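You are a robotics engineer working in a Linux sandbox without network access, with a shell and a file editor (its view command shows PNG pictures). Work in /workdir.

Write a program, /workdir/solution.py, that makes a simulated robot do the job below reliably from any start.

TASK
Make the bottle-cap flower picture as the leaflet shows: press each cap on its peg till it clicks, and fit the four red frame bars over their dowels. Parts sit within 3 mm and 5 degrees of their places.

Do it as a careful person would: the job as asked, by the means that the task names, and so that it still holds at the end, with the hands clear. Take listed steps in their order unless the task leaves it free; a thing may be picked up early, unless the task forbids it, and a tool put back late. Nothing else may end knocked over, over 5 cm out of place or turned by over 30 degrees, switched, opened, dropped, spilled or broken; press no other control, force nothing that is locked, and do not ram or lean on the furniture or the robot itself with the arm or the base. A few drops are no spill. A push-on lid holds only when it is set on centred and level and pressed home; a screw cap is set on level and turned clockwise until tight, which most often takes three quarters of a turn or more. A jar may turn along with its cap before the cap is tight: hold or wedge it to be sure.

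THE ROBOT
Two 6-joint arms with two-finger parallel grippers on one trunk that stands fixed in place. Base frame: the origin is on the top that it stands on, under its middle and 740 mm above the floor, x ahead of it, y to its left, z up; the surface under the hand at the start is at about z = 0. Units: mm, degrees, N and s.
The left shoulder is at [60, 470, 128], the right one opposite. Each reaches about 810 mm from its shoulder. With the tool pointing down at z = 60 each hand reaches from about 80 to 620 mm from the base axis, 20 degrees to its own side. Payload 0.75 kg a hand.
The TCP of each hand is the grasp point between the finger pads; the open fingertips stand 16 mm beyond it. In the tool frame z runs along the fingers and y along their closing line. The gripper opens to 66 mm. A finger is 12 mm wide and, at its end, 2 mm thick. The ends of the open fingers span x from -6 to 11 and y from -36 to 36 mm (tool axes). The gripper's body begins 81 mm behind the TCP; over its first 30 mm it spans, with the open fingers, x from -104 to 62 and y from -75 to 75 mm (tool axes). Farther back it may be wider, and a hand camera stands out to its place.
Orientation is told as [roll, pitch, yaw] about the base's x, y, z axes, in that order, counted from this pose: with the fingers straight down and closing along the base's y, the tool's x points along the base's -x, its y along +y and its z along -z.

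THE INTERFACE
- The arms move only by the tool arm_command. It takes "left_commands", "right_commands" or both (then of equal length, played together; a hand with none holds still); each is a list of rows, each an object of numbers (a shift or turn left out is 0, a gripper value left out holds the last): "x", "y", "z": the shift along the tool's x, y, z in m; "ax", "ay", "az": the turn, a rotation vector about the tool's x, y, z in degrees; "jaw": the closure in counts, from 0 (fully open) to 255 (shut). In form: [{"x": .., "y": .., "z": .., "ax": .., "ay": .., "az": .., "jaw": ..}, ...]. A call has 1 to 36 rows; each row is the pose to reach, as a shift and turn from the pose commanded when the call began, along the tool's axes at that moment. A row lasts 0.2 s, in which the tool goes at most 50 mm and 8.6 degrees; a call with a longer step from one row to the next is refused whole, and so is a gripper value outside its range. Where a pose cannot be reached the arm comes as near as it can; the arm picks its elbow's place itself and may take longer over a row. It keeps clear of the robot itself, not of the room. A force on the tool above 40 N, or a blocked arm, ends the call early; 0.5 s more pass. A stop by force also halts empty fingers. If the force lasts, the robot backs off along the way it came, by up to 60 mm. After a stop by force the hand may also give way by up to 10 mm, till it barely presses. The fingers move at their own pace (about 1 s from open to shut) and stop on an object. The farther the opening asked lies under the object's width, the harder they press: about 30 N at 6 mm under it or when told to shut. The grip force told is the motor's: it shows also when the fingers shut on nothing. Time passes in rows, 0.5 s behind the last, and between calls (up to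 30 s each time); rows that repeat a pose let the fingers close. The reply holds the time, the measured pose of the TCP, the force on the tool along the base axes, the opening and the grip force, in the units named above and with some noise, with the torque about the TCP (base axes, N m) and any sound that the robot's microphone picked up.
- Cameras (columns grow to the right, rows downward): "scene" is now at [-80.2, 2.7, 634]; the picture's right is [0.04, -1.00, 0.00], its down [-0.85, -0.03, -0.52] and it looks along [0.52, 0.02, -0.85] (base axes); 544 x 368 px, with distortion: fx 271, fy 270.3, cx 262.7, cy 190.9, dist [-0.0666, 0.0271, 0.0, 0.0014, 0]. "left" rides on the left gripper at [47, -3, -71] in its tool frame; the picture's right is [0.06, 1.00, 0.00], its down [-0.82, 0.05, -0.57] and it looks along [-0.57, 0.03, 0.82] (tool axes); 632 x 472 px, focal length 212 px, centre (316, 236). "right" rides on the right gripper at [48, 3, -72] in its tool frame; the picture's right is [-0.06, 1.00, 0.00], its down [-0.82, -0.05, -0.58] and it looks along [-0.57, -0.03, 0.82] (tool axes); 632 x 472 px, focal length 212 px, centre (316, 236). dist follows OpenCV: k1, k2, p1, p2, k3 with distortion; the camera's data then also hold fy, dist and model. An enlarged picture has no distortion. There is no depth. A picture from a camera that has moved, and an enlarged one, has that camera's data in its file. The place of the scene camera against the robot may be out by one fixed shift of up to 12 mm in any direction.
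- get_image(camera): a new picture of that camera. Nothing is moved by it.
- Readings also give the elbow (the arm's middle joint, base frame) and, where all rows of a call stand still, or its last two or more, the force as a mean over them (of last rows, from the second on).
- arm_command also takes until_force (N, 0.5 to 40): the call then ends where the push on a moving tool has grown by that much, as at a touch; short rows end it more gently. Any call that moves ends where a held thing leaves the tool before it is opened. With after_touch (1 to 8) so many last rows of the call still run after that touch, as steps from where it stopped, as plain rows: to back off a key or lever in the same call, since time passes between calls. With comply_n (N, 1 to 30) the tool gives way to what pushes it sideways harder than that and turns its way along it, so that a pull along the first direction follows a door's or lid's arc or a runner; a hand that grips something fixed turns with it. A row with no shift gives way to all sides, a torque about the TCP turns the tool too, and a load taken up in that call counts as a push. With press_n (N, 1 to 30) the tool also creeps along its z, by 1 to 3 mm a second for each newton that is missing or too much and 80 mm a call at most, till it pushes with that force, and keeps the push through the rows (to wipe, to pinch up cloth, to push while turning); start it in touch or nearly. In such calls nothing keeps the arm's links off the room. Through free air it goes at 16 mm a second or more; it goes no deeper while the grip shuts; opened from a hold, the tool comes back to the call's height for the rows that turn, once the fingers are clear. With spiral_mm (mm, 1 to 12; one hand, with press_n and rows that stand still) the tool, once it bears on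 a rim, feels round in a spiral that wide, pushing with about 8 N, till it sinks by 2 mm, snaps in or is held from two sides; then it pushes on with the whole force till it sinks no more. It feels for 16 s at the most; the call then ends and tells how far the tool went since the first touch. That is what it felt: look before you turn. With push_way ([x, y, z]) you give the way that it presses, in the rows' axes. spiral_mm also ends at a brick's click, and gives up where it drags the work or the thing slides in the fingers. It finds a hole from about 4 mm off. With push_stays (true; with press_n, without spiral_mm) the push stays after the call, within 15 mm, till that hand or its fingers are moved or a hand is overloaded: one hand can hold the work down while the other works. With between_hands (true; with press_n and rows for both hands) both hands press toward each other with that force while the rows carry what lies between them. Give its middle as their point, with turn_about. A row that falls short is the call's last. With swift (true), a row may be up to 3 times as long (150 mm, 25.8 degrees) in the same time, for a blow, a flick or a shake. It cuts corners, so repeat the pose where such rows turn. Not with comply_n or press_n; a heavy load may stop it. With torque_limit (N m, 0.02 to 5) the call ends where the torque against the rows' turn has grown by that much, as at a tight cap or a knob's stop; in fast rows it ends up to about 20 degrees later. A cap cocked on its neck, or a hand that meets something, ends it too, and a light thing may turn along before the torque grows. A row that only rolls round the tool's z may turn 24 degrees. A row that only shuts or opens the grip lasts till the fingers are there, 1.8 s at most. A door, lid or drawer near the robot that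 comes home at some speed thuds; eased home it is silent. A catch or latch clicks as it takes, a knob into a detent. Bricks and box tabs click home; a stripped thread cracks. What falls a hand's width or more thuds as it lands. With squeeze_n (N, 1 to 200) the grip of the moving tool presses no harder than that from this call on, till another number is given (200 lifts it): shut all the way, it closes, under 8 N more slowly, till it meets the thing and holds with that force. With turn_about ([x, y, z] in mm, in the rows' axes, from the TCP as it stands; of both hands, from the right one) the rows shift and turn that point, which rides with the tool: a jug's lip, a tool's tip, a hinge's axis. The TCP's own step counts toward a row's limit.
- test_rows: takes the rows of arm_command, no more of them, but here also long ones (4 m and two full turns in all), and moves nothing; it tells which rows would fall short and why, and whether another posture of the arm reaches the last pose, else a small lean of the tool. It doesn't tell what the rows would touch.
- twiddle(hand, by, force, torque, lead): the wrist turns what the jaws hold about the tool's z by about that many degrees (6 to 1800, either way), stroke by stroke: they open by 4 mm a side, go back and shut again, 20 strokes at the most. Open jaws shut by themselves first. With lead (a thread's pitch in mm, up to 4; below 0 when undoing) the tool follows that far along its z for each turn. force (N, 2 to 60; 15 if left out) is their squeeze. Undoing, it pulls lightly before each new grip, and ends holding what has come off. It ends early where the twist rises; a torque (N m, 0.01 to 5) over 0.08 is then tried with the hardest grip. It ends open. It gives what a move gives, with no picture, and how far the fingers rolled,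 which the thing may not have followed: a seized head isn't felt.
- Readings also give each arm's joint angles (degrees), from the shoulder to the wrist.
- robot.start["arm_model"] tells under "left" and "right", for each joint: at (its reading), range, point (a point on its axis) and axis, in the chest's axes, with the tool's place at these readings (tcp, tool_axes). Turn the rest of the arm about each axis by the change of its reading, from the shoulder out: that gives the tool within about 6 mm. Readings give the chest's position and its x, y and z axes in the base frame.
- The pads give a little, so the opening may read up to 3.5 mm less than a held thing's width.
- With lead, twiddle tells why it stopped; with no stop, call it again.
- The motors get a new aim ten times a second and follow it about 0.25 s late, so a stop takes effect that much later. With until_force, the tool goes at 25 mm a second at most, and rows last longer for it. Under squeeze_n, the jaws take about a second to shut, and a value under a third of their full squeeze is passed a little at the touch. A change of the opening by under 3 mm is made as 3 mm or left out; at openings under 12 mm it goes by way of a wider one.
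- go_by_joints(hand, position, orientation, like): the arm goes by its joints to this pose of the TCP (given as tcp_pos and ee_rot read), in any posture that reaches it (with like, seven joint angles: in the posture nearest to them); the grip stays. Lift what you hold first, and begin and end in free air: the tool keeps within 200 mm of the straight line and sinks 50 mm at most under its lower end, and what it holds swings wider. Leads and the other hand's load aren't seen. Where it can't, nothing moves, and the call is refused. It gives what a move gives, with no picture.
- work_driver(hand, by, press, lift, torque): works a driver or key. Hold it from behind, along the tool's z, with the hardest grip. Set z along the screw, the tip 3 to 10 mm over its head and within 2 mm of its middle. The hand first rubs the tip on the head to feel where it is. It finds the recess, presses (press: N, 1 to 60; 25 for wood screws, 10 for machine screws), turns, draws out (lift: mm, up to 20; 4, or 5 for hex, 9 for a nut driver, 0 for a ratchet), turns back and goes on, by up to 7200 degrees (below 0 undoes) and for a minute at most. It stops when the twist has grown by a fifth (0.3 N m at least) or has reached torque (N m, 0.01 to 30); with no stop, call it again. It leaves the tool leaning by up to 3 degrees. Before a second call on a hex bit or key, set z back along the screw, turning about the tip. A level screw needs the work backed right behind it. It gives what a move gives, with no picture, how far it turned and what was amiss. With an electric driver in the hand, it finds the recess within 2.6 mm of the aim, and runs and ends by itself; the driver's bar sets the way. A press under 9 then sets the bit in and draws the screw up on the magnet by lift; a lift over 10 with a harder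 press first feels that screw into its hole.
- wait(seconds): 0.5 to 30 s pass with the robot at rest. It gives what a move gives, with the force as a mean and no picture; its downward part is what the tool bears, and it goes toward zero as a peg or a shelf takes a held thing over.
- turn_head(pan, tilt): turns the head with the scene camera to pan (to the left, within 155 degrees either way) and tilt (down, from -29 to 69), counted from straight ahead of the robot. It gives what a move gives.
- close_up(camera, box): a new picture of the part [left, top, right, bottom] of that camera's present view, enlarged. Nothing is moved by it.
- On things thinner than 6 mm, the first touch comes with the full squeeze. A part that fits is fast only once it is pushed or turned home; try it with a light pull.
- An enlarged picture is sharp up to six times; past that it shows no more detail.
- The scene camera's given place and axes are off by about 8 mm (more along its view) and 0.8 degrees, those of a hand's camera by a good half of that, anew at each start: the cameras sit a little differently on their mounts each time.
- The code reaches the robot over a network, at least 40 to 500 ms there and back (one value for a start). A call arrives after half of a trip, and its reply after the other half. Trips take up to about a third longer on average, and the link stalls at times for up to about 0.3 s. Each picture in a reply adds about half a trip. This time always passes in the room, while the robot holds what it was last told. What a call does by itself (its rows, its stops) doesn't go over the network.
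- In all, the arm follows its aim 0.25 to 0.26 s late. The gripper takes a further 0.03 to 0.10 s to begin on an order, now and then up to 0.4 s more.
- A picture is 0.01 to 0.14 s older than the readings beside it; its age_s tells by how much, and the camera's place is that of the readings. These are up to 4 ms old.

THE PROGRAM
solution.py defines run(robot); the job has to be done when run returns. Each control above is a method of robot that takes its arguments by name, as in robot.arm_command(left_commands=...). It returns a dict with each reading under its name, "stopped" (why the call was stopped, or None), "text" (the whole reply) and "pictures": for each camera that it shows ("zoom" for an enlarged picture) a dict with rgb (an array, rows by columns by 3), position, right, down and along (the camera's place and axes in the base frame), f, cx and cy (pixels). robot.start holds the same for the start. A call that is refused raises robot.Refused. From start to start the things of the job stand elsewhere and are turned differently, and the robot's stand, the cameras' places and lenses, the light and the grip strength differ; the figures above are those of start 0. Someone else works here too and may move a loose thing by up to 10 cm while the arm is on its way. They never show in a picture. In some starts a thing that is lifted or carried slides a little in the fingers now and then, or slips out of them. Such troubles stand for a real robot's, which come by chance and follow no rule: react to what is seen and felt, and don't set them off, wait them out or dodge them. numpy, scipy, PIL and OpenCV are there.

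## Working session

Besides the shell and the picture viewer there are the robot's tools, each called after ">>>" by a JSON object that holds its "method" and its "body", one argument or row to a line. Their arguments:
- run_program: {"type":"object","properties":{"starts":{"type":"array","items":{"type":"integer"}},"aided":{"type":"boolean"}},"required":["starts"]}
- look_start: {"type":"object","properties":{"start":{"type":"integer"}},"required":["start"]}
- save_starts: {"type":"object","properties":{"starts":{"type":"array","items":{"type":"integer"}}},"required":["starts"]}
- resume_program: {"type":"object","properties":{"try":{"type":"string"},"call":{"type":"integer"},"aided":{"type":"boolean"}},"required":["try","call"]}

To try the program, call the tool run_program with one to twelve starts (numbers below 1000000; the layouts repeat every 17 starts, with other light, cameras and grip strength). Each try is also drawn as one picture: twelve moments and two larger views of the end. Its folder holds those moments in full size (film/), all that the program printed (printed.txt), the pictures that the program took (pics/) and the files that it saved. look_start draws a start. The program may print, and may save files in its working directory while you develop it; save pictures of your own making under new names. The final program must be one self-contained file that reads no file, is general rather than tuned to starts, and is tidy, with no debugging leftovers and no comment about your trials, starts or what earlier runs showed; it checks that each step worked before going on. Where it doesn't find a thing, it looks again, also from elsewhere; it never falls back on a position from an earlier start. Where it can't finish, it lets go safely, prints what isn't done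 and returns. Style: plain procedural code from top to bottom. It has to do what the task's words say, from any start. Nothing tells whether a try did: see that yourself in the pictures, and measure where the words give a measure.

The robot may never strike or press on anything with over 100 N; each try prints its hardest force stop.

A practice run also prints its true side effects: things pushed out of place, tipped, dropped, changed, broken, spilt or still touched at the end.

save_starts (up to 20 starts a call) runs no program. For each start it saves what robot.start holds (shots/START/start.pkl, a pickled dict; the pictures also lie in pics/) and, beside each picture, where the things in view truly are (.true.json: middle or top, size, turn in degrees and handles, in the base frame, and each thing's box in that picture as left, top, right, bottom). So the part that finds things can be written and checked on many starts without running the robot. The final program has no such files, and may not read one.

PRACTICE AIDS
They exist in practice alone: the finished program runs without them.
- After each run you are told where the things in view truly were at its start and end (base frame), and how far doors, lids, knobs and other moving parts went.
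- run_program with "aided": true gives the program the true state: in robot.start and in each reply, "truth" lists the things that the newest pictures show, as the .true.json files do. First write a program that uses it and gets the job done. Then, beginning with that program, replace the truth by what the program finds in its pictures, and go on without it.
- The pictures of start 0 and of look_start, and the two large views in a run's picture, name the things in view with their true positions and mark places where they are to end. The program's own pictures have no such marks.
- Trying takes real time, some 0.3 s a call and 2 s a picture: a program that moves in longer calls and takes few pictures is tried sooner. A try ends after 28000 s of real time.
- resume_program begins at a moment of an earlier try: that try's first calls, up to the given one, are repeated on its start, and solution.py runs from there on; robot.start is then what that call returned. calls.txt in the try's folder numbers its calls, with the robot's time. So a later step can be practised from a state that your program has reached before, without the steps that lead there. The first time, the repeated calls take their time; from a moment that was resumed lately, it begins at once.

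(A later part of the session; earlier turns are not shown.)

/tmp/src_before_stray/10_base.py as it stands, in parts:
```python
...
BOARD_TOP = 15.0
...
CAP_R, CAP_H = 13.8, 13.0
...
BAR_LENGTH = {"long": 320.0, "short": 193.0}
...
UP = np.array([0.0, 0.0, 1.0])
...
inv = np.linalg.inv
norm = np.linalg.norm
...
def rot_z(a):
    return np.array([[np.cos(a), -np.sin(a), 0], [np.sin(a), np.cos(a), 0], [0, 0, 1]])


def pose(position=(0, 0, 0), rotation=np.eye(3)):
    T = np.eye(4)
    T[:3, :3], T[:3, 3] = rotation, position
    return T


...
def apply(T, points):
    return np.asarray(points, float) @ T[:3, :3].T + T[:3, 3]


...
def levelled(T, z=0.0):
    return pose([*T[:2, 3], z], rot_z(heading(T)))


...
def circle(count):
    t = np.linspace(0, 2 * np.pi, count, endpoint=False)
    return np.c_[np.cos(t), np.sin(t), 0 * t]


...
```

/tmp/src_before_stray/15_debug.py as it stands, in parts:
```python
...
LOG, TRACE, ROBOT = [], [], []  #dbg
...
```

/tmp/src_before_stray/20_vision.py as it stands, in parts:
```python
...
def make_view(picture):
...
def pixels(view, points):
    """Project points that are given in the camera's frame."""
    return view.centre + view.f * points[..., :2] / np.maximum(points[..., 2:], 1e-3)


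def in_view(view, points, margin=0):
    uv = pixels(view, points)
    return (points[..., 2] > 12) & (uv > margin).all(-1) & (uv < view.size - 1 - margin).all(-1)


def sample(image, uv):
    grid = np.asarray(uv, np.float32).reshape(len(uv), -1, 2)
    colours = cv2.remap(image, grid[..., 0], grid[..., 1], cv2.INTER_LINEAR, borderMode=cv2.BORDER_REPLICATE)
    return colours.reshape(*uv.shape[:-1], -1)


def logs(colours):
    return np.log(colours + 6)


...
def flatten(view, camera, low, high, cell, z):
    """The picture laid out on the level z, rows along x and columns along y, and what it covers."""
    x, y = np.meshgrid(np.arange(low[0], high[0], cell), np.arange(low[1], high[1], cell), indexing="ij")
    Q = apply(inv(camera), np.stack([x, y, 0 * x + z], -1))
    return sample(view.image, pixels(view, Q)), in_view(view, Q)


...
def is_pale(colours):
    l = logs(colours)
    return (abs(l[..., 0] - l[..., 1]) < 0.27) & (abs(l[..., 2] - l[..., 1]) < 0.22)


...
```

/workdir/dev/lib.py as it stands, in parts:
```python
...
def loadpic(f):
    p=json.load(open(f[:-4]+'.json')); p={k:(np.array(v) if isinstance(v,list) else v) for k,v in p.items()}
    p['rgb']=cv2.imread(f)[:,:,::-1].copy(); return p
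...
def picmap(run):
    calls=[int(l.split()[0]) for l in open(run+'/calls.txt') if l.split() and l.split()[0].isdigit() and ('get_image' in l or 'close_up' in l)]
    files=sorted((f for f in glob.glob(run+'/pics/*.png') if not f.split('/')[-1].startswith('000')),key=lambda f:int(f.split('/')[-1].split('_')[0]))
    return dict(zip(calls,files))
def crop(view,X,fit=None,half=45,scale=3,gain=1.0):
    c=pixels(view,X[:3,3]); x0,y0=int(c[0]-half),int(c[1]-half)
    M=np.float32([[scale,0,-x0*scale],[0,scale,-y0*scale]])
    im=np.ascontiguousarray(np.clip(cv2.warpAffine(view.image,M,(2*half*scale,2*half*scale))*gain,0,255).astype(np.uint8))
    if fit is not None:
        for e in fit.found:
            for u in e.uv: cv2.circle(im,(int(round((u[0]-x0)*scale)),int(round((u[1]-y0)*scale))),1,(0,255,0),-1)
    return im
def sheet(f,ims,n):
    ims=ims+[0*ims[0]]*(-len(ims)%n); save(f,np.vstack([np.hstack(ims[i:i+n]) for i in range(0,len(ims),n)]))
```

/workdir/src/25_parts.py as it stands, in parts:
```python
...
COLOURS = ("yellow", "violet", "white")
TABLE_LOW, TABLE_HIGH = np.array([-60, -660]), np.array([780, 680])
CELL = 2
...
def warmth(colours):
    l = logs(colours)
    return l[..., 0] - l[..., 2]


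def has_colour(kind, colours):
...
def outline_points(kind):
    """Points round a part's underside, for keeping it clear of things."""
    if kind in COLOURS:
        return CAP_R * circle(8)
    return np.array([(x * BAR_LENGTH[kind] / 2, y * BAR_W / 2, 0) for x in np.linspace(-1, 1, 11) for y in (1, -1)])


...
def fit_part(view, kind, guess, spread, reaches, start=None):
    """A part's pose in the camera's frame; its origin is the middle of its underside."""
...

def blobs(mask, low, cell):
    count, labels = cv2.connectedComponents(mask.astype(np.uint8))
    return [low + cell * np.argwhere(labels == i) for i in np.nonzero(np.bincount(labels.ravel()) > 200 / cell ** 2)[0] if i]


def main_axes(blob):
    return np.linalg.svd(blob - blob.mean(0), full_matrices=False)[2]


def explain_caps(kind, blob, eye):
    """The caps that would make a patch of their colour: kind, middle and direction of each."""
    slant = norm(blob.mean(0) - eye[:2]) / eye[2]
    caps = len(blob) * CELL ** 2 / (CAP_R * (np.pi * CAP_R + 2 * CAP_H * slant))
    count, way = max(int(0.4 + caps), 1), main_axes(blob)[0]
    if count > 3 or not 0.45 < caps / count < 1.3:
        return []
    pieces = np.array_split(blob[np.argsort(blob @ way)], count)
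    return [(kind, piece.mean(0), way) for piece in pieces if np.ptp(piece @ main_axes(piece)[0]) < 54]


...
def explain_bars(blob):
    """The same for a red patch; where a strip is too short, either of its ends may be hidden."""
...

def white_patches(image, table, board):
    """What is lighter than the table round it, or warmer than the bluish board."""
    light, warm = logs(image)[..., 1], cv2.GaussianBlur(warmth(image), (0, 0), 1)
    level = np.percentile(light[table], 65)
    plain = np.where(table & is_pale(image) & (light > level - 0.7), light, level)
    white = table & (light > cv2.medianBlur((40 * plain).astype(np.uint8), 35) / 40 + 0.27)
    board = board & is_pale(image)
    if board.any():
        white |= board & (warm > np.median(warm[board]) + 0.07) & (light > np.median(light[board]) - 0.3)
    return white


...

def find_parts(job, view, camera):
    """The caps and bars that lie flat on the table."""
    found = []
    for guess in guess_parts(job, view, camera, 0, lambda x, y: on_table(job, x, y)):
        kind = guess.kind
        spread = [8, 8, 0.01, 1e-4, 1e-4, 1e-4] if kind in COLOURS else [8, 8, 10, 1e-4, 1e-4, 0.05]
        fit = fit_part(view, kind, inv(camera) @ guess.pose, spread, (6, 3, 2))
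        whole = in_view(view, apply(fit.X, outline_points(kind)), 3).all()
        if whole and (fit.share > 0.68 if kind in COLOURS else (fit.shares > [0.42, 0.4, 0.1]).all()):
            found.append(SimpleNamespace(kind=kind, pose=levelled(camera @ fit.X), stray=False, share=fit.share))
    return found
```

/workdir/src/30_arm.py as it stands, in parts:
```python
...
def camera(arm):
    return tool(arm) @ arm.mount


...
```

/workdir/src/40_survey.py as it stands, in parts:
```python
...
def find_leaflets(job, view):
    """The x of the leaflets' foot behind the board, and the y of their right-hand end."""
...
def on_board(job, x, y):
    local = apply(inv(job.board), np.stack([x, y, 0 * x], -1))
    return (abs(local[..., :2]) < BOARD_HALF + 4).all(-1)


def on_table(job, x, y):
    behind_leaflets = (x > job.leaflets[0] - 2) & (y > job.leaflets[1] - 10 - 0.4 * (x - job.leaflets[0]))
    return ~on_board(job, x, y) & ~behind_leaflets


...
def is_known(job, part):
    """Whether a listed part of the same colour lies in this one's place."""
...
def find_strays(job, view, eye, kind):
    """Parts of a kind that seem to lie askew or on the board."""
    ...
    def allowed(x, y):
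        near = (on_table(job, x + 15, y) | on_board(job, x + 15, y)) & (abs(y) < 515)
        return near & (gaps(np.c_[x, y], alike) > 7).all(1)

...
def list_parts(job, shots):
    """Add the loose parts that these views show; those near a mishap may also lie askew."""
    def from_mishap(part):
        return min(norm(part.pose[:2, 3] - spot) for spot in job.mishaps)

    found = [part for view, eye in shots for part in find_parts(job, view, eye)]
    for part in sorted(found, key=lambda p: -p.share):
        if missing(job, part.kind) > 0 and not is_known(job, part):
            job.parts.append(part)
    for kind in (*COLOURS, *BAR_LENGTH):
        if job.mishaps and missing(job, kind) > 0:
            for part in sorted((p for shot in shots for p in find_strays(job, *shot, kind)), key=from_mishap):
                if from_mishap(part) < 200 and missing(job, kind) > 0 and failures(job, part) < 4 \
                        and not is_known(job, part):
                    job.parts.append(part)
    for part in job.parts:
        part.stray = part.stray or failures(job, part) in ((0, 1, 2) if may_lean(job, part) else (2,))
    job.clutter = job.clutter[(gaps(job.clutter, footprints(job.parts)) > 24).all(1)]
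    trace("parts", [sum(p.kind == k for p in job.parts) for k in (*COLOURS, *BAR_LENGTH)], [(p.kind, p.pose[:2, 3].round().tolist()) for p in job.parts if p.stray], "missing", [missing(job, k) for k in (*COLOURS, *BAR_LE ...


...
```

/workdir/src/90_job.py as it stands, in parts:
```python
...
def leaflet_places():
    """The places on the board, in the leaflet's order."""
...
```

View /workdir/v/b.png

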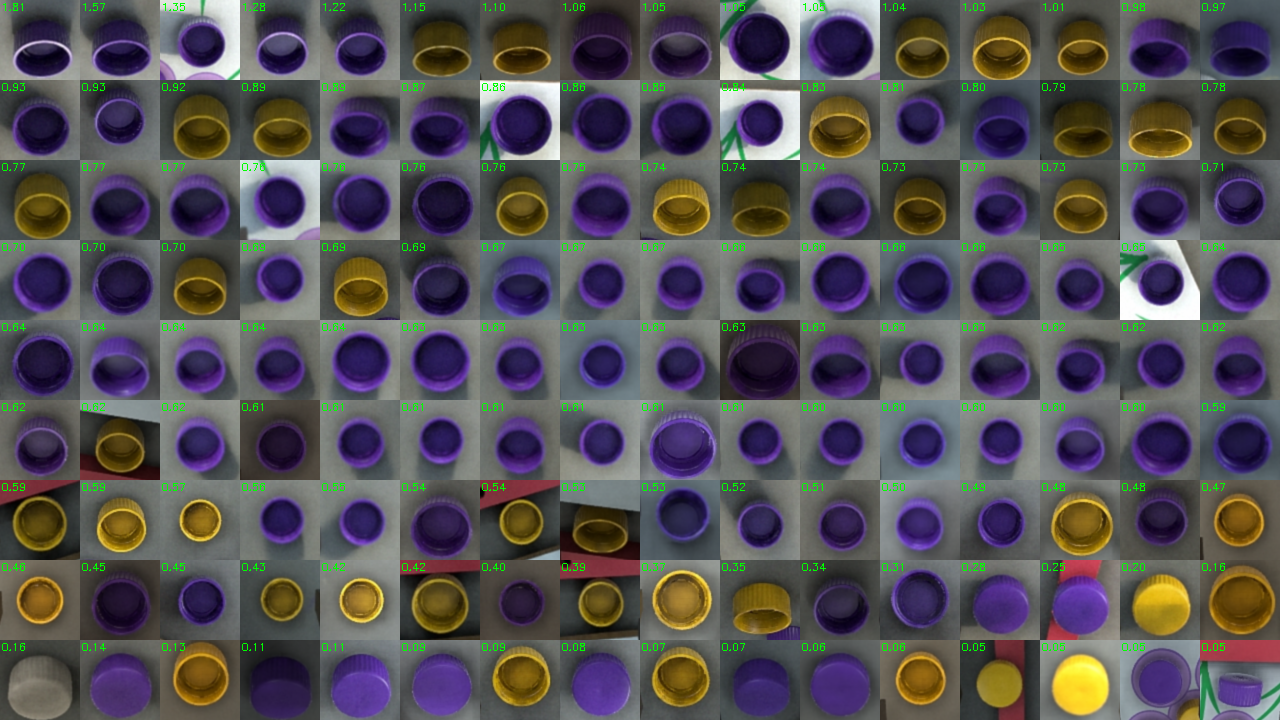

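```bash
cd /workdir && cat > dev/c21.py <<'EOF'
exec(open('/workdir/dev/lib.py').read())
def setup(run,call):
    PM=picmap('runs/'+run); L=pickle.load(open('runs/'+run+'/log.pkl','rb'))
    cal=[e for e in L if e[0]=='calib'][0]
    job=SimpleNamespace(board=cal[7],eye=cal[8],parts=[],mishaps=[])
    first=[c for c in sorted(PM) if 'zoom' in PM[c]]
    job.leaflets=find_leaflets(job,make_view(loadpic(PM[first[1]])))
    k=min(PM,key=lambda k:abs(k-call))
    return job,make_view(loadpic(PM[k]))
if __name__=='__main__':
  ims=[]
  for a in sys.argv[1:]:
    run,call,x0,y0=a.split(':'); job,view=setup(run,int(call))
    image,seen=flatten(view,job.eye,TABLE_LOW,TABLE_HIGH,CELL,BOARD_TOP+6 if on_board(job,np.array([float(x0)]),np.array([float(y0)]))[0] else 6)
    x,y=TABLE_LOW[:,None,None]+CELL*np.indices(seen.shape)
    board=on_board(job,x,y)
    w=white_patches(image,seen&~board&on_table(job,x,y),seen&board)
    i,j=((np.array([float(x0),float(y0)])-TABLE_LOW)/CELL).astype(int); s=np.s_[i-35:i+35,j-35:j+35]
    warm=cv2.GaussianBlur(warmth(image),(0,0),1)
    t=[image[s],np.dstack([(w&is_pale(image))[s]*255]*3),np.dstack([(warm[s]-np.median(warm[s]))*600+128]*3)]
    ims.append(np.vstack([cv2.resize(np.clip(u,0,255).astype(np.uint8)[::-1,::-1],None,fx=3,fy=3,interpolation=0) for u in t]))
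  sheet('v/b.png',ims,len(ims))
EOF
grep -h "plan \|parts\|ROLL" runs/023_start4/trace.txt | cut -c1-110 | tail -8;  grep -h "plan \|parts\|ROLL" runs/023_start12/trace.txt | cut -c1-110 | tail -6; grep -h "parts\|FETCH\|SETBACK" runs/024_start10/trace.txt | cut -c1-130 | sed -n '7,24p;60,200p' | uniq -f1 | head -50
```

```text
[231] ROLL violet 4.79
[231]  plan left False [469.47 303.68 0.0 0.0 -0.0 -6.9] [3.0 0.0 19.5 0.0 180.01 0.0] [375.0 300.0 0.0 0.0 0.
[252] ROLL violet 3.57
[252]  plan left False [375.08 300.1 0.0 -0.0 -0.0 -90.01] [12.76 0.0 16.89 -0.0 -139.01 -0.0] [375.08 300.1 0
[296] parts [2, 6, 6, 2, 2] [('yellow', [471.0, -377.0])] missing [0, 0, 0, 0, 0]
[302] ROLL white 4.29
[302]  plan left False [242.64 304.66 0.0 0.0 0.0 30.0] [12.76 0.0 16.89 -0.0 -139.01 -0.0] [242.64 304.66 0.0
[347] parts [2, 6, 5, 2, 2] [('yellow', [471.0, -377.0])] missing [0, 0, 1, 0, 0]
[315] parts [2, 6, 6, 2, 2] [('violet', [144.0, 87.0])] missing [0, 0, 0, 0, 0]
[321] ROLL white 5.17
[321]  plan left False [481.06 308.37 0.0 0.0 0.0 -85.47] [3.0 0.0 19.5 0.0 180.01 0.0] [270.0 375.0 0.0 0.0 0
[343] ROLL white 3.6
[343]  plan left False [269.74 375.11 0.0 0.0 0.0 30.0] [12.76 0.0 16.89 -0.0 -139.01 -0.0] [269.74 375.11 0.0
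[393] parts [2, 6, 5, 2, 2] [] missing [0, 0, 1, 0, 0]
[180] parts [0, 6, 6, 2, 2] [] missing [0, 0, 0, 0, 0]
[329] SETBACK DROP violet [463. -10.]
[337] parts [0, 2, 6, 2, 2] [] missing [0, 0, 0, 0, 0]
[389] SETBACK DROP white [435. -83.]
[397] parts [0, 1, 6, 2, 2] [('white', [451.0, -156.0])] missing [0, 0, 0, 0, 0]
[397] FETCH white 4.5
[399] SETBACK the white part is not where it lay
[407] parts [0, 1, 6, 2, 2] [('white', [450.0, -155.0])] missing [0, 0, 0, 0, 0]
[444] FETCH white 4.52
[446] FETCH white 4.66
[448] SETBACK the white part is not where it lay
[456] parts [0, 1, 5, 2, 2] [('white', [450.0, -155.0])] missing [0, 0, 0, 0, 0]
[488] FETCH white 6.35
[491] FETCH white 6.36
[493] FETCH white 8.32
[495] SETBACK the stray white part cannot be reached
[503] parts [0, 1, 4, 2, 2] [('white', [451.0, -156.0])] missing [0, 0, 0, 0, 0]
[520] SETBACK DROP white [409.  16.]
[739] parts [0, 1, 0, 2, 2] [] missing [0, 0, 1, 0, 0]
[786] SETBACK DROP violet [ 319. -160.]
[794] parts [0, 1, 0, 2, 2] [] missing [0, 0, 1, 0, 0]
[933] SETBACK the long part would not go on
[950] parts [0, 0, 0, 2, 2] [] missing [0, 0, 1, 0, 0]
[1064] SETBACK the long part would not go on
[1081] parts [0, 0, 0, 2, 2] [] missing [0, 0, 1, 0, 0]
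[1166] SETBACK the long part would not go on
[1169] SETBACK DROP long [359. 138.]
[1177] parts [0, 0, 0, 2, 2] [('long', [449.0, 65.0])] missing [0, 0, 1, 0, 0]
[1177] FETCH long 16.25
[1179] SETBACK the long part is not where it lay
[1187] parts [0, 0, 0, 2, 2] [('long', [447.0, 66.0])] missing [0, 0, 1, 0, 0]
[1283] SETBACK the long part would not go on
[1300] parts [0, 0, 0, 2, 2] [('long', [346.0, 153.0])] missing [0, 0, 1, 0, 0]
[1300] FETCH long 9.49
[1302] FETCH long 11.42
[1332] parts [0, 0, 0, 2, 2] [] missing [0, 0, 1, 0, 0]
[1435] SETBACK the long part would not go on
[1452] parts [0, 0, 0, 2, 2] [] missing [0, 0, 1, 0, 0]
[1614] SETBACK the short part would not go on
[1631] parts [0, 0, 0, 1, 1] [] missing [0, 0, 1, 0, 0]
[1723] SETBACK the short part would not go on
[1740] parts [0, 0, 0, 1, 1] [] missing [0, 0, 1, 0, 0]
[1842] SETBACK the short part would not go on
[1859] parts [0, 0, 0, 1, 1] [] missing [0, 0, 1, 0, 0]
[1970] SETBACK the short part would not go on
[1988] parts [0, 0, 0, 1, 1] [] missing [0, 0, 1, 0, 0]
[2081] SETBACK the short part would not go on
[2098] parts [0, 0, 1, 1, 1] [('white', [466.0, -151.0])] missing [0, 0, 0, 0, 0]
[2102] FETCH white 6.82
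[2133] parts [0, 0, 1, 1, 1] [] missing [0, 0, 0, 0, 0]
```

```bash
cd /workdir && cat > dev/c22.py <<'EOF'
exec(open('/workdir/dev/lib.py').read())
LOG.clear()
ims=[]
for run in sorted(glob.glob(sys.argv[1])):
    L=pickle.load(open(run+'/log.pkl','rb')); PM=picmap(run); last=None
    for e in L:
        if e[0]!='locate' or e[2] not in sys.argv[2].split(',') or not e[6]: continue
        _,call,kind,eye,guess,at,stray=e
        if call not in PM or call==last: continue
        last=call
        view=make_view(loadpic(PM[call]))
        fit=fit_part(view,kind,inv(eye)@guess,[16,16,8,.2,.2,1e-4],(16,8,4,2,2))
        im=crop(view,inv(eye)@guess,fit,half=53,scale=1 if len(sys.argv)>3 else 2)
        cv2.putText(im,'%s %d %.2f'%(run.split('start')[1],call,fit.share),(1,10),0,0.35,(255,255,0),1); ims.append(im)
print(len(ims)); sheet('v/b.png',ims[:72 if len(sys.argv)>3 else 24],12 if len(sys.argv)>3 else 6)
EOF
python dev/c22.py 'runs/024_*' white; cp v/b.png v/c.png; python dev/c21.py 024_start14:521:261:-40 024_start10:529:451:-156 023_start4:346:243:305 023_start12:392:270:375 024_start14:371:451:-206
```

```text
15
```

View /workdir/v/c.png

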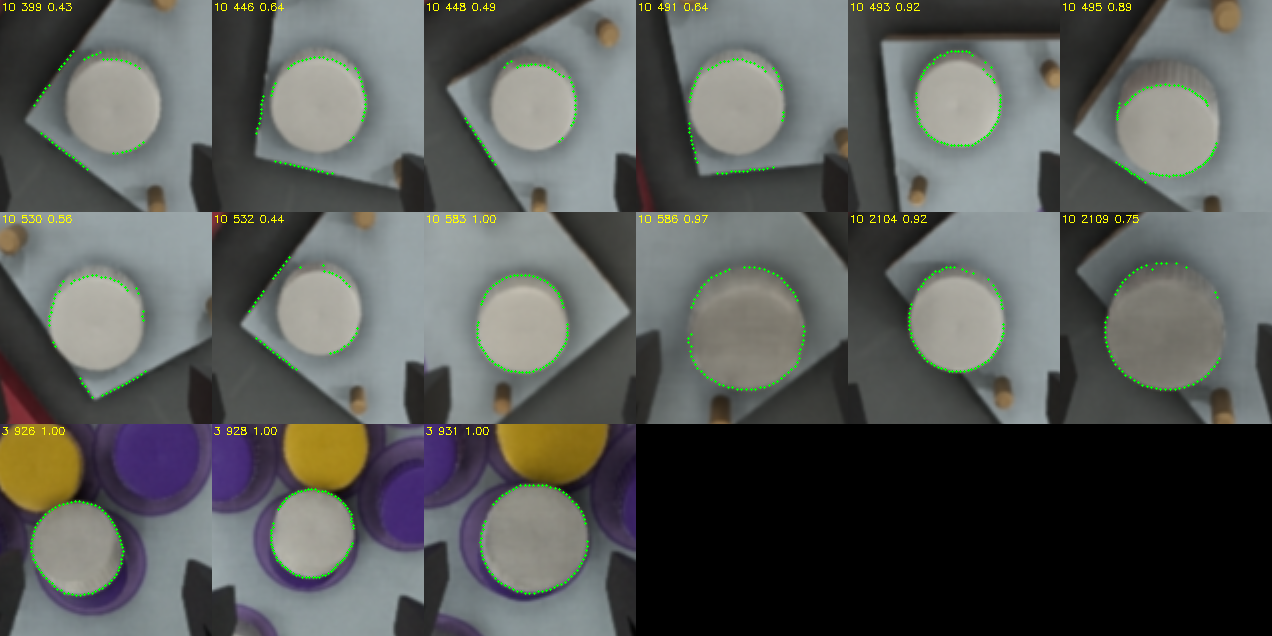

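View /workdir/v/b.png

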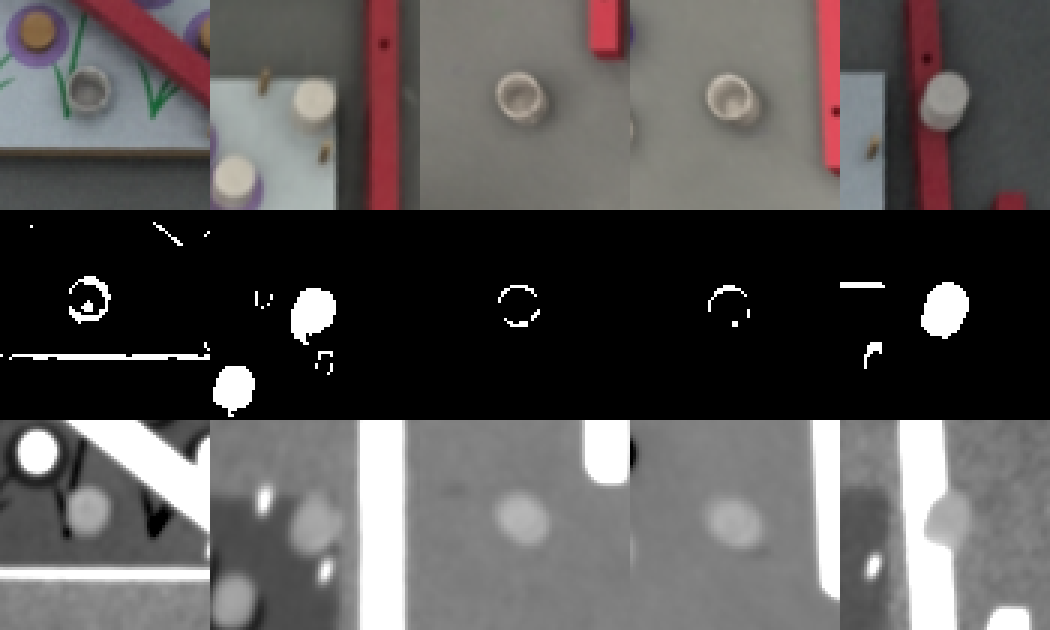

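```bash
cd /workdir && cp -r src src_bak_024 && python - <<'EOF'
import re
def sub(f,a,b):
    s=open(f).read(); assert s.count(a)==1,(f,a,s.count(a)); open(f,'w').write(s.replace(a,b))
f='src/25_parts.py'
s=open(f).read()
i=s.index('def white_patches'); j=s.index('def find_parts')
s=s[:i]+'''def above_ground(values, ground, level, step):
    """How far values exceed the median of the ground round them; level stands in where no ground shows."""
    counts = np.clip(np.where(ground, values - level, 0) / step + 128.5, 0, 255).astype(np.uint8)
    return values - level - step * (cv2.medianBlur(counts, 35) - 128.0)


def white_patches(image, table, board):
    """Two masks: what is lighter than the table round it, and what is warmer than the table or the board."""
    light, warm, pale = logs(image)[..., 1], cv2.GaussianBlur(warmth(image), (0, 0), 1), is_pale(image)
    level = np.percentile(light[table], 65)
    lighter = table & (above_ground(light, table & pale & (light > level - 0.7), level, 0.025) > 0.26)
    warmer = np.zeros_like(table)
    for ground in (table & pale, board & pale):
        if ground.any():
            warmer |= ground & (above_ground(warm, ground, np.median(warm[ground]), 0.004) > 0.055)
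    return lighter & pale, warmer


def loose_part(kind, at, stray=False):
    """A part that is not fitted; a stray may lie askew, and an upturned cap lies open side up."""
    return SimpleNamespace(kind=kind, pose=at, stray=stray, upturned=False)


def guess_parts(job, view, camera, z, allowed):
    """Rough poses of parts that would stand at the level z, from the colours where allowed(x, y)."""
    image, seen = flatten(view, camera, TABLE_LOW, TABLE_HIGH, CELL, z + CAP_H / 2)
    x, y = TABLE_LOW[:, None, None] + CELL * np.indices(seen.shape)
    seen[seen] = allowed(x[seen], y[seen])
    board = on_board(job, x, y)
    if (seen & ~board).sum() < 500:
        return []
    masks = [(colour, seen & has_colour(colour, image)) for colour in ("yellow", "violet", "red")]
    masks += [("white", mask) for mask in white_patches(image, seen & ~board, seen & board)]
    guesses = []
    for colour, mask in masks:
        for blob in blobs(cv2.morphologyEx(mask.astype(np.uint8), cv2.MORPH_OPEN, np.ones((3, 3))), TABLE_LOW, CELL):
            guesses += explain_caps(colour, blob, camera[:3, 3]) if colour in COLOURS else explain_bars(blob)
    return [loose_part(kind, pose([*middle, z], rot_z(np.arctan2(way[1], way[0]))), stray=True)
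            for kind, middle, way in guesses]


def find_parts(job, view, camera):
    """The caps and bars that lie flat on the table, each with the share of its outline that shows."""
    found = []
    for guess in guess_parts(job, view, camera, 0, lambda x, y: on_table(job, x, y)):
        kind = guess.kind
        spread = [8, 8, 0.01, 1e-4, 1e-4, 1e-4] if kind in COLOURS else [8, 8, 10, 1e-4, 1e-4, 0.05]
        fit = fit_part(view, kind, inv(camera) @ guess.pose, spread, (6, 3, 2))
        whole = in_view(view, apply(fit.X, outline_points(kind)), 3).all()
        if whole and (fit.share > 0.68 if kind in COLOURS else (fit.shares > [0.42, 0.4, 0.1]).all()):
            found.append((loose_part(kind, levelled(camera @ fit.X)), fit.share))
    return found


def lies_open(view, X):
    """Whether the cap at X shows a light rim round a darker hollow."""
    def light(radii):
        points = apply(X, np.reshape(radii, (-1, 1, 1)) * circle(36) + CAP_H * UP)
        return logs(sample(view.image, pixels(view, points)).mean(-1))

    return np.median(light([12.3, 12.8, 13.3]).max(0)) - np.median(light(np.arange(1, 12))) > 0.33


'''
open(f,'w').write(s)
sub('src/40_survey.py','''    found = [part for view, eye in shots for part in find_parts(job, view, eye)]
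    for part in sorted(found, key=lambda p: -p.share):''','''    found = [pair for view, eye in shots for pair in find_parts(job, view, eye)]
    for part, _ in sorted(found, key=lambda pair: -pair[1]):''')
EOF
cat dev/c10.py; cat dev/c13.py
```

```text
exec(open('/workdir/dev/lib.py').read())
exec(open('/workdir/src/90_job.py').read())
import time
class R0: calls=0
ROBOT.append(R0)
for run in sorted(glob.glob('runs/01[234]_*')+glob.glob('runs/02[12]_*')):
    PM=picmap(run); L=pickle.load(open(run+'/log.pkl','rb')); B,eye=L[0][-2:]
    job=SimpleNamespace(board=B,eye=eye,parts=[],mishaps=[],clutter=np.zeros((0,2)),places=leaflet_places()); t=time.process_time()
    views=[make_view(loadpic(PM[n])) for n in (6,7,8)]
    job.leaflets=find_leaflets(job,views[0])
    list_parts(job,[(v,eye) for v in views]); parts=job.parts
    st=[(k,np.round(p.pose[:2,3]).tolist()) for k in (*COLOURS,*BAR_LENGTH) for v in views for p in find_strays(job,v,eye,k) if not is_known(job,p)]
    g=min(gaps(apply(p.pose,outline_points(p.kind)),footprints([q for q in parts if q is not p])).min() for p in parts)
    print(run[5:],[sum(p.kind==k for p in parts) for k in COLOURS+('long','short')],round(min(p.share for p in parts),2),round(g,1),round(time.process_time()-t,1),st)
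exec(open('/workdir/dev/lib.py').read())
exec(open('/workdir/src/90_job.py').read())
ims=[]
for run in sorted(glob.glob('runs/020_*')):
    PM=picmap(run); L=pickle.load(open(run+'/log.pkl','rb')); B,eye=L[0][-2:]
    job=SimpleNamespace(board=B,eye=eye,parts=[],mishaps=[],places=leaflet_places())
    job.leaflets=find_leaflets(job,make_view(loadpic(PM[6])))
    v=make_view(loadpic(PM[max(PM)]))
    list_parts(job,[(v,eye)])
    st=[p for k in (*COLOURS,*BAR_LENGTH) for p in find_strays(job,v,eye,k) if not is_known(job,p)]
    im=np.ascontiguousarray(np.clip(v.image,0,255).astype(np.uint8))
    for p in job.parts+st:
        u=pixels(v,apply(inv(eye)@p.pose,[0,0,7])).astype(int)
        cv2.circle(im,tuple(u.tolist()),20,(255,0,0) if p.stray else (0,255,0),1); cv2.putText(im,p.kind[0],(int(u[0])+15,int(u[1])-12),0,0.5,(0,0,0),1)
    ims.append(cv2.resize(im,(900,int(900*im.shape[0]/im.shape[1]))))
save('v/a.png',np.vstack(ims))
```

```bash
cd /workdir && cat > dev/c10.py <<'EOF'
exec(open('/workdir/dev/lib.py').read())
exec(open('/workdir/src/90_job.py').read())
import time
class R0: calls=0
ROBOT.append(R0)
def one(run):
    PM=picmap(run); L=pickle.load(open(run+'/log.pkl','rb')); B,eye=[e for e in L if e[0]=='calib'][0][-2:]
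    job=SimpleNamespace(board=B,eye=eye,parts=[],mishaps=[],clutter=np.zeros((0,2)),places=leaflet_places())
    views=[make_view(loadpic(PM[n])) for n in (6,7,8)]
    job.leaflets=find_leaflets(job,views[0])
    list_parts(job,[(v,eye) for v in views]); parts=job.parts
    found=[pr for v in views for pr in find_parts(job,v,eye)]
    extra=[(p.kind,np.round(p.pose[:2,3]).tolist(),round(s,2)) for p,s in found if not is_known(job,p)]
    st=[(k,np.round(p.pose[:2,3]).tolist()) for k in (*COLOURS,*BAR_LENGTH) for v in views for p in find_strays(job,v,eye,k) if not is_known(job,p)]
    n=[sum(p.kind==k for p in parts) for k in COLOURS+('long','short')]
    return '' if n==[2,6,6,2,2] and not extra and not st else f"{run[5:]} {n} extra {extra} strays {st}\n"
from multiprocessing import Pool
runs=sorted(r for g in sys.argv[1:] for r in glob.glob(g))
print(len(runs),'runs\n'+''.join(Pool(4).map(one,runs)))
EOF
nproc; time python dev/c10.py 'runs/01[234]_*' 'runs/02[1234]_*'
```

```text
2
40 runs
012_start9 [2, 6, 6, 2, 2] extra [] strays [('white', [-23.0, 505.0])]
013_start1 [2, 6, 6, 2, 2] extra [] strays [('white', [-23.0, 505.0]), ('white', [1.0, -490.0]), ('white', [73.0, -502.0])]
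013_start2 [2, 6, 6, 2, 2] extra [] strays [('white', [-23.0, 505.0])]
013_start3 [2, 6, 6, 2, 2] extra [] strays [('white', [215.0, 72.0])]
013_start7 [2, 6, 6, 2, 2] extra [] strays [('white', [124.0, 125.0])]
014_start10 [2, 6, 6, 2, 2] extra [] strays [('white', [-24.0, 440.0]), ('white', [234.0, -62.0])]
014_start11 [2, 6, 6, 2, 2] extra [] strays [('violet', [243.0, 506.0]), ('white', [-23.0, 504.0]), ('white', [-23.0, -449.0]), ('white', [81.0, -508.0])]
014_start12 [2, 6, 6, 2, 2] extra [] strays [('white', [409.0, -248.0])]
014_start13 [2, 6, 6, 2, 2] extra [] strays [('white', [155.0, 507.0]), ('white', [-23.0, 505.0]), ('white', [-2.0, -486.0]), ('white', [73.0, -503.0]), ('white', [162.0, -63.0])]
014_start14 [2, 6, 6, 2, 2] extra [] strays [('white', [215.0, -224.0]), ('white', [-23.0, 505.0]), ('white', [-22.0, -425.0])]
014_start15 [2, 6, 6, 2, 2] extra [] strays [('white', [220.0, -72.0])]
014_start16 [2, 6, 6, 2, 2] extra [] strays [('white', [179.0, 286.0]), ('white', [318.0, 201.0]), ('white', [-23.0, -447.0])]
014_start4 [2, 6, 6, 2, 2] extra [] strays [('white', [465.0, -159.0]), ('white', [-24.0, 442.0]), ('white', [463.0, -124.0])]
014_start5 [2, 6, 6, 2, 2] extra [] strays [('white', [225.0, -59.0]), ('white', [225.0, -150.0]), ('white', [226.0, -113.0]), ('white', [458.0, -113.0])]
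014_start6 [2, 6, 6, 2, 2] extra [] strays [('white', [203.0, 165.0]), ('white', [271.0, -210.0]), ('white', [316.0, -204.0]), ('white', [375.0, -263.0]), ('white', [411.0, -262.0]), ('white', [-24.0, 437.0]), ('white', [-23.0, 505.0]), ('white', [-11.0, -101.0]), ('white', [202.0, 163.0]), ('white', [-18.0, -438.0]), ('white', [29.0, -487.0]), ('white', [384.0, -264.0])]
021_start22 [2, 6, 6, 2, 2] extra [] strays [('white', [452.0, -135.0])]
022_start17 [2, 6, 6, 2, 2] extra [] strays [('white', [390.0, 329.0]), ('white', [531.0, 366.0]), ('white', [229.0, 94.0])]
022_start19 [2, 6, 6, 2, 2] extra [] strays [('white', [-21.0, 505.0])]
022_start20 [2, 6, 6, 2, 2] extra [] strays [('white', [-19.0, 505.0]), ('white', [238.0, 54.0]), ('white', [396.0, -42.0])]
022_start21 [2, 6, 6, 2, 2] extra [] strays [('white', [-22.0, 505.0]), ('white', [-22.0, -433.0]), ('white', [13.0, -476.0]), ('white', [89.0, -506.0])]
022_start24 [2, 6, 6, 2, 2] extra [] strays [('white', [-23.0, 505.0])]
022_start25 [2, 6, 6, 2, 2] extra [] strays [('white', [224.0, 89.0]), ('white', [-23.0, 344.0]), ('white', [-22.0, 52.0]), ('white', [454.0, -111.0]), ('white', [-22.0, 142.0]), ('white', [-24.0, -438.0]), ('white', [-23.0, 52.0]), ('white', [-22.0, 142.0]), ('white', [10.0, -483.0]), ('white', [77.0, -507.0]), ('white', [453.0, -118.0])]
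022_start28 [2, 6, 6, 2, 2] extra [] strays [('violet', [230.0, 505.0]), ('white', [-23.0, 505.0])]
022_start29 [2, 6, 6, 2, 2] extra [] strays [('yellow', [615.0, -318.0]), ('white', [209.0, 7.0]), ('white', [209.0, 54.0])]
022_start31 [2, 6, 6, 2, 2] extra [] strays [('white', [226.0, -220.0]), ('white', [463.0, -108.0])]
022_start33 [2, 6, 6, 2, 2] extra [] strays [('white', [238.0, 104.0])]
023_start12 [2, 6, 6, 2, 2] extra [] strays [('yellow', [627.0, -310.0])]
023_start17 [2, 6, 6, 2, 2] extra [] strays [('white', [389.0, 329.0]), ('white', [531.0, 365.0])]
023_start4 [2, 6, 6, 2, 2] extra [] strays [('white', [465.0, -159.0]), ('white', [-24.0, 442.0]), ('white', [463.0, -124.0])]
024_start1 [2, 6, 6, 2, 2] extra [] strays [('white', [-23.0, 505.0]), ('white', [3.0, -487.0]), ('white', [73.0, -502.0])]
024_start10 [2, 6, 6, 2, 2] extra [] strays [('white', [470.0, -156.0]), ('white', [-24.0, 440.0])]
024_start14 [2, 6, 6, 2, 2] extra [] strays [('white', [-23.0, 505.0]), ('white', [-22.0, -425.0])]
024_start6 [2, 6, 6, 2, 2] extra [] strays [('white', [203.0, 165.0]), ('white', [271.0, -210.0]), ('white', [316.0, -204.0]), ('white', [375.0, -263.0]), ('white', [411.0, -262.0]), ('white', [-24.0, 437.0]), ('white', [-23.0, 505.0]), ('white', [-11.0, -101.0]), ('white', [202.0, 163.0]), ('white', [-18.0, -438.0]), ('white', [29.0, -487.0]), ('white', [384.0, -264.0])]
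024_start9 [2, 6, 6, 2, 2] extra [] strays [('white', [-23.0, 505.0])]

real	1m44.070s
user	3m12.726s
sys	0m11.735s
```

```bash
cd /workdir && python - <<'EOF'
def sub(f,a,b):
    s=open(f).read(); assert s.count(a)==1,(f,a,s.count(a)); open(f,'w').write(s.replace(a,b))
sub('src/25_parts.py','''    return [(kind, piece.mean(0), way) for piece in pieces if np.ptp(piece @ main_axes(piece)[0]) < 54]
''','''    return [(kind, piece.mean(0), way) for piece in pieces if is_round(piece)]
''')
sub('src/25_parts.py','''def explain_caps(''','''def is_round(blob):
    """Whether a patch is about as wide as a cap, and not much longer."""
    length, width = 4 * (blob @ main_axes(blob).T).std(0)
    return length < 54 and width > max(20, 0.52 * length)


def explain_caps(''')
sub('src/40_survey.py','''& (abs(y) < 515)''','''& (x > 40) & (abs(y) < 495)''')
EOF
time python dev/c10.py 'runs/01[234]_*' 'runs/02[1234]_*'; cat > dev/c23.py <<'EOF'
exec(open('/workdir/dev/c21.py').read().split("if __name__")[0])
exec(open('/workdir/src/90_job.py').read())
for a in sys.argv[1:]:
    run,call,x0,y0=a.split(':'); job,view=setup(run,int(call)); job.places=leaflet_places()
    f=[(p.pose[:2,3].round(),s) for p,s in find_parts(job,view,job.eye) if norm(p.pose[:2,3]-[float(x0),float(y0)])<30]
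    print(a,f,[p.pose[:2,3].round() for p in find_strays(job,view,job.eye,'white') if norm(p.pose[:2,3]-[float(x0),float(y0)])<30])
EOF
python dev/c23.py 024_start14:521:261:-40 024_start14:1349:261:-40 024_start10:529:451:-156 023_start4:346:243:305 023_start12:392:270:375 024_start14:371:451:-206
```

```text
40 runs
012_start9 [2, 6, 6, 2, 2] extra [] strays [('short', [312.0, 452.0])]
013_start1 [2, 6, 6, 2, 2] extra [] strays [('white', [51.0, 485.0])]
014_start11 [2, 6, 6, 2, 2] extra [] strays [('white', [51.0, 480.0])]
014_start4 [2, 6, 6, 2, 2] extra [] strays [('white', [463.0, -124.0])]
014_start6 [2, 6, 6, 2, 2] extra [] strays [('white', [375.0, -263.0]), ('white', [411.0, -262.0]), ('white', [383.0, -264.0])]
022_start17 [2, 6, 6, 2, 2] extra [] strays [('white', [390.0, 329.0]), ('white', [531.0, 366.0])]
022_start19 [2, 6, 6, 2, 2] extra [] strays [('white', [52.0, 486.0])]
022_start20 [2, 6, 6, 2, 2] extra [] strays [('white', [396.0, -42.0])]
022_start21 [2, 6, 6, 2, 2] extra [] strays [('white', [53.0, 480.0]), ('white', [432.0, -486.0])]
022_start25 [2, 6, 6, 2, 2] extra [] strays [('white', [52.0, 480.0]), ('white', [453.0, -118.0])]
022_start28 [2, 6, 6, 2, 2] extra [] strays [('white', [52.0, 485.0])]
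022_start29 [2, 6, 6, 2, 2] extra [] strays [('yellow', [615.0, -318.0])]
022_start31 [2, 6, 6, 2, 2] extra [] strays [('white', [463.0, -108.0])]
023_start12 [2, 6, 6, 2, 2] extra [] strays [('yellow', [627.0, -310.0])]
023_start17 [2, 6, 6, 2, 2] extra [] strays [('white', [389.0, 329.0]), ('white', [531.0, 365.0])]
023_start4 [2, 6, 6, 2, 2] extra [] strays [('white', [463.0, -124.0])]
024_start1 [2, 6, 6, 2, 2] extra [] strays [('white', [51.0, 485.0])]
024_start6 [2, 6, 6, 2, 2] extra [] strays [('white', [375.0, -263.0]), ('white', [411.0, -262.0]), ('white', [383.0, -264.0])]
024_start9 [2, 6, 6, 2, 2] extra [] strays [('short', [312.0, 452.0])]

024_start14:521:261:-40 [] [array([268., -30.])]
024_start14:1349:261:-40 [] [array([269., -29.])]
024_start10:529:451:-156 [] []
023_start4:346:243:305 [(array([245., 305.]), np.float64(0.9027777777777778))] [array([237., 297.])]
023_start12:392:270:375 [(array([272., 374.]), np.float64(0.8194444444444444))] [array([261., 364.])]
024_start14:371:451:-206 [(array([ 451., -206.]), np.float64(1.0)), (array([ 451., -206.]), np.float64(1.0))] [array([ 439., -202.]), array([ 438., -202.])]
real	1m46.981s
user	3m19.057s
sys	0m10.464s
```

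```bash
cd /workdir && python - <<'EOF'
s=open('dev/c21.py').read()
s=s.replace("w=white_patches(image,seen&~board&on_table(job,x,y),seen&board)","w=white_patches(image,seen&~board&on_table(job,x,y),seen&board); w=np.dstack([w[0],w[1],w[1]])*255")
s=s.replace("np.dstack([(w&is_pale(image))[s]*255]*3)","w[s]")
open('dev/c21.py','w').write(s)
EOF
python dev/c21.py 024_start10:529:451:-156 024_start10:527:451:-156 024_start10:1175:451:-156 024_start10:527:440:125 024_start3:922:345:60 024_start6:6:385:-263
```

```text
(no output)
```

View /workdir/v/b.png

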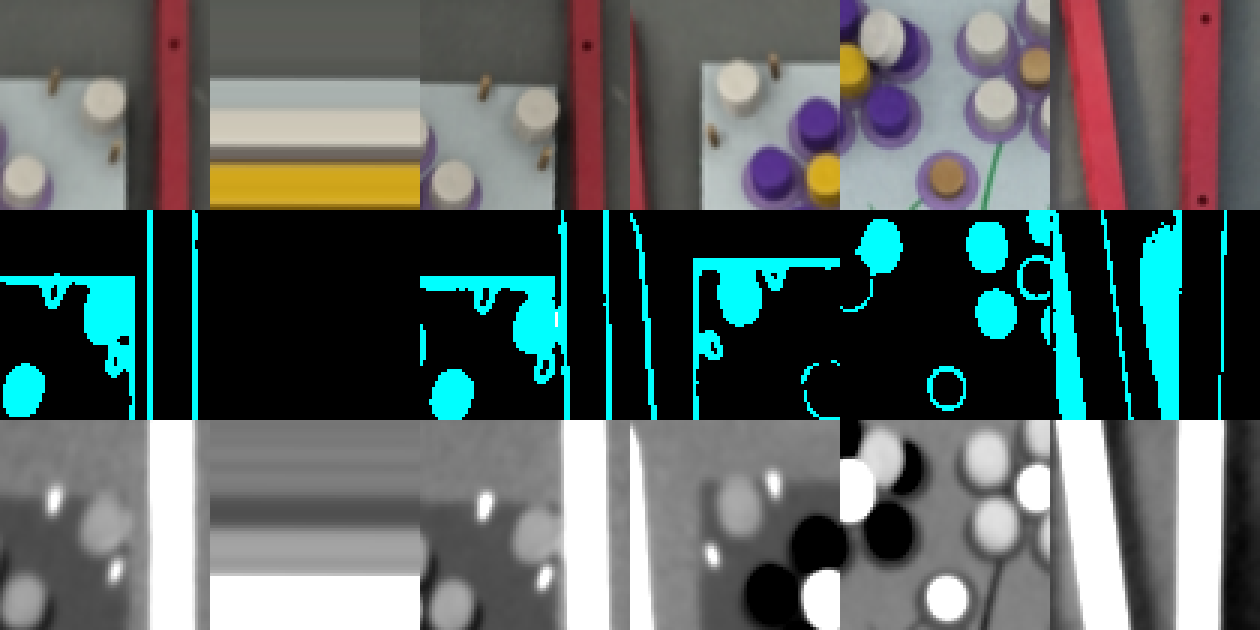

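```bash
cd /workdir && python - <<'EOF'
def sub(f,a,b):
    s=open(f).read(); assert s.count(a)==1,(f,a,s.count(a)); open(f,'w').write(s.replace(a,b))
sub('src/25_parts.py','''    return lighter & pale, warmer
''','''    return lighter & pale, opened(warmer, 9)
''')
sub('src/25_parts.py','''def blobs(mask, low, cell):
    count, labels = cv2.connectedComponents(mask.astype(np.uint8))
    return [low + cell * np.argwhere(labels == i) for i in np.nonzero(np.bincount(labels.ravel()) > 200 / cell ** 2)[0] if i]
''','''def opened(mask, size):
    """A mask without what is narrower than size cells."""
    disc = np.hypot(*np.indices((size, size)) - size // 2) <= size / 2
    return cv2.morphologyEx(mask.astype(np.uint8), cv2.MORPH_OPEN, disc.astype(np.uint8))


def blobs(mask):
    """The patches in a mask of the table, each as a list of points."""
    _, labels = cv2.connectedComponents(opened(mask, 3))
    large = np.nonzero(np.bincount(labels.ravel()) * CELL ** 2 > 200)[0]
    return [TABLE_LOW + CELL * np.argwhere(labels == label) for label in large if label]
''')
sub('src/25_parts.py','''        for blob in blobs(cv2.morphologyEx(mask.astype(np.uint8), cv2.MORPH_OPEN, np.ones((3, 3))), TABLE_LOW, CELL):
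''','''        for blob in blobs(mask):
''')
sub('src/40_survey.py','(x > 40) & (abs(y) < 495)','(x > 70) & (abs(y) < 495)')
EOF
python dev/c23.py 024_start14:521:261:-40 024_start14:1349:261:-40 024_start10:529:451:-156 024_start10:1175:451:-156 024_start10:526:440:125 024_start3:922:375:95 023_start4:346:243:305 023_start12:392:270:375 024_start14:371:451:-206; python dev/c10.py 'runs/01[234]_*' 'runs/02[1234]_*'
```

```text
024_start14:521:261:-40 [] [array([269., -30.])]
024_start14:1349:261:-40 [] [array([269., -29.])]
024_start10:529:451:-156 [] []
024_start10:1175:451:-156 [] []
024_start10:526:440:125 [] [array([454., 120.])]
024_start3:922:375:95 [] [array([388., 101.])]
023_start4:346:243:305 [(array([245., 305.]), np.float64(0.9166666666666666))] [array([237., 297.])]
023_start12:392:270:375 [(array([272., 374.]), np.float64(0.8333333333333334))] [array([262., 364.])]
024_start14:371:451:-206 [(array([ 451., -206.]), np.float64(1.0)), (array([ 451., -206.]), np.float64(1.0))] [array([ 439., -202.]), array([ 438., -202.])]
40 runs
012_start9 [2, 6, 6, 2, 2] extra [] strays [('short', [312.0, 452.0])]
014_start6 [2, 6, 6, 2, 2] extra [] strays [('white', [351.0, -265.0]), ('white', [384.0, -262.0]), ('white', [413.0, -262.0]), ('white', [82.0, 475.0]), ('white', [84.0, -439.0]), ('white', [84.0, -413.0]), ('white', [83.0, -352.0]), ('white', [278.0, -209.0]), ('white', [365.0, -264.0]), ('white', [403.0, -263.0])]
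022_start20 [2, 6, 6, 2, 2] extra [] strays [('white', [247.0, 43.0])]
022_start21 [2, 6, 6, 2, 2] extra [] strays [('white', [523.0, 387.0]), ('white', [86.0, -484.0])]
022_start29 [2, 6, 6, 2, 2] extra [] strays [('yellow', [615.0, -318.0])]
023_start12 [2, 6, 6, 2, 2] extra [] strays [('yellow', [627.0, -310.0])]
024_start6 [2, 6, 6, 2, 2] extra [] strays [('white', [351.0, -265.0]), ('white', [384.0, -262.0]), ('white', [413.0, -262.0]), ('white', [82.0, 475.0]), ('white', [84.0, -439.0]), ('white', [84.0, -413.0]), ('white', [83.0, -352.0]), ('white', [278.0, -209.0]), ('white', [365.0, -264.0]), ('white', [403.0, -263.0])]
024_start9 [2, 6, 6, 2, 2] extra [] strays [('short', [312.0, 452.0])]
```

```bash
cd /workdir && python - <<'EOF'
def sub(f,a,b):
    s=open(f).read(); assert s.count(a)==1,(f,a,s.count(a)); open(f,'w').write(s.replace(a,b))
sub('src/25_parts.py','''    return lighter & pale, opened(warmer, 9)
''','''    if board.any():
        lighter |= board & warmer & (light > np.percentile(light[board], 65) - 0.3)
    return lighter & pale, opened(warmer, 9)
''')
sub('src/25_parts.py','''"""Two masks: what is lighter than the table round it, and what is warmer than the table or the board."""''','''"""Two masks for white caps: light patches, and patches that are warmer than the table or the board."""''')
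EOF
python dev/c23.py 024_start14:521:261:-40 024_start10:529:451:-156 024_start10:1175:451:-156 024_start10:526:440:125 024_start3:922:375:95
cat > dev/c24.py <<'EOF'
exec(open('/workdir/dev/lib.py').read())
out=[]
for run in sorted(glob.glob('runs/02[34]_*')+glob.glob('runs/022_start1[789]')):
    L=pickle.load(open(run+'/log.pkl','rb')); PM=picmap(run); last=None
    for e in L:
        if e[0]!='locate' or e[2] not in COLOURS: continue
        _,call,kind,eye,guess,at,stray=e
        if call not in PM or call==last or eye[2,3]-guess[2,3]<112: continue
        last=call
        view=make_view(loadpic(PM[call])); rest=[8,.2,.2,1e-4] if stray else [.1,1e-4,1e-4,1e-4]
        fits=[fit_part(view,kind,inv(eye)@guess,[16,16]+rest,r) for r in ((16,8,4,2,2),(8,4,2,2),(4,2,2))]
        best=max(fits,key=lambda f:f.share)
        out.append((run[5:],call,kind,stray,[round(f.share,2) for f in fits],lies_open(view,fits[0].X),lies_open(view,best.X),norm(best.X[:3,3]-fits[0].X[:3,3]),crop(view,best.X,best,half=40,scale=1)))
print(len(out)); bad=[o for o in out if o[4][0]<0.75 or o[7]>1]
ims=[]
for o in bad:
    im=o[-1].copy(); cv2.putText(im,'%.2f %.2f'%(o[4][0],max(o[4])),(1,10),0,0.33,(255,255,0),1);cv2.putText(im,'%d%d %d'%(o[5],o[6],o[3]),(1,76),0,0.33,(255,255,0),1); ims.append(im)
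sheet('v/b.png',ims[:112],16)
EOF
python dev/c24.py
```

```text
024_start14:521:261:-40 [] [array([269., -30.])]
024_start10:529:451:-156 [] [array([ 451., -156.])]
024_start10:1175:451:-156 [] [array([ 444., -164.])]
024_start10:526:440:125 [] [array([452., 122.]), array([454., 120.])]
024_start3:922:375:95 [] [array([389., 101.]), array([388., 101.])]
344
```

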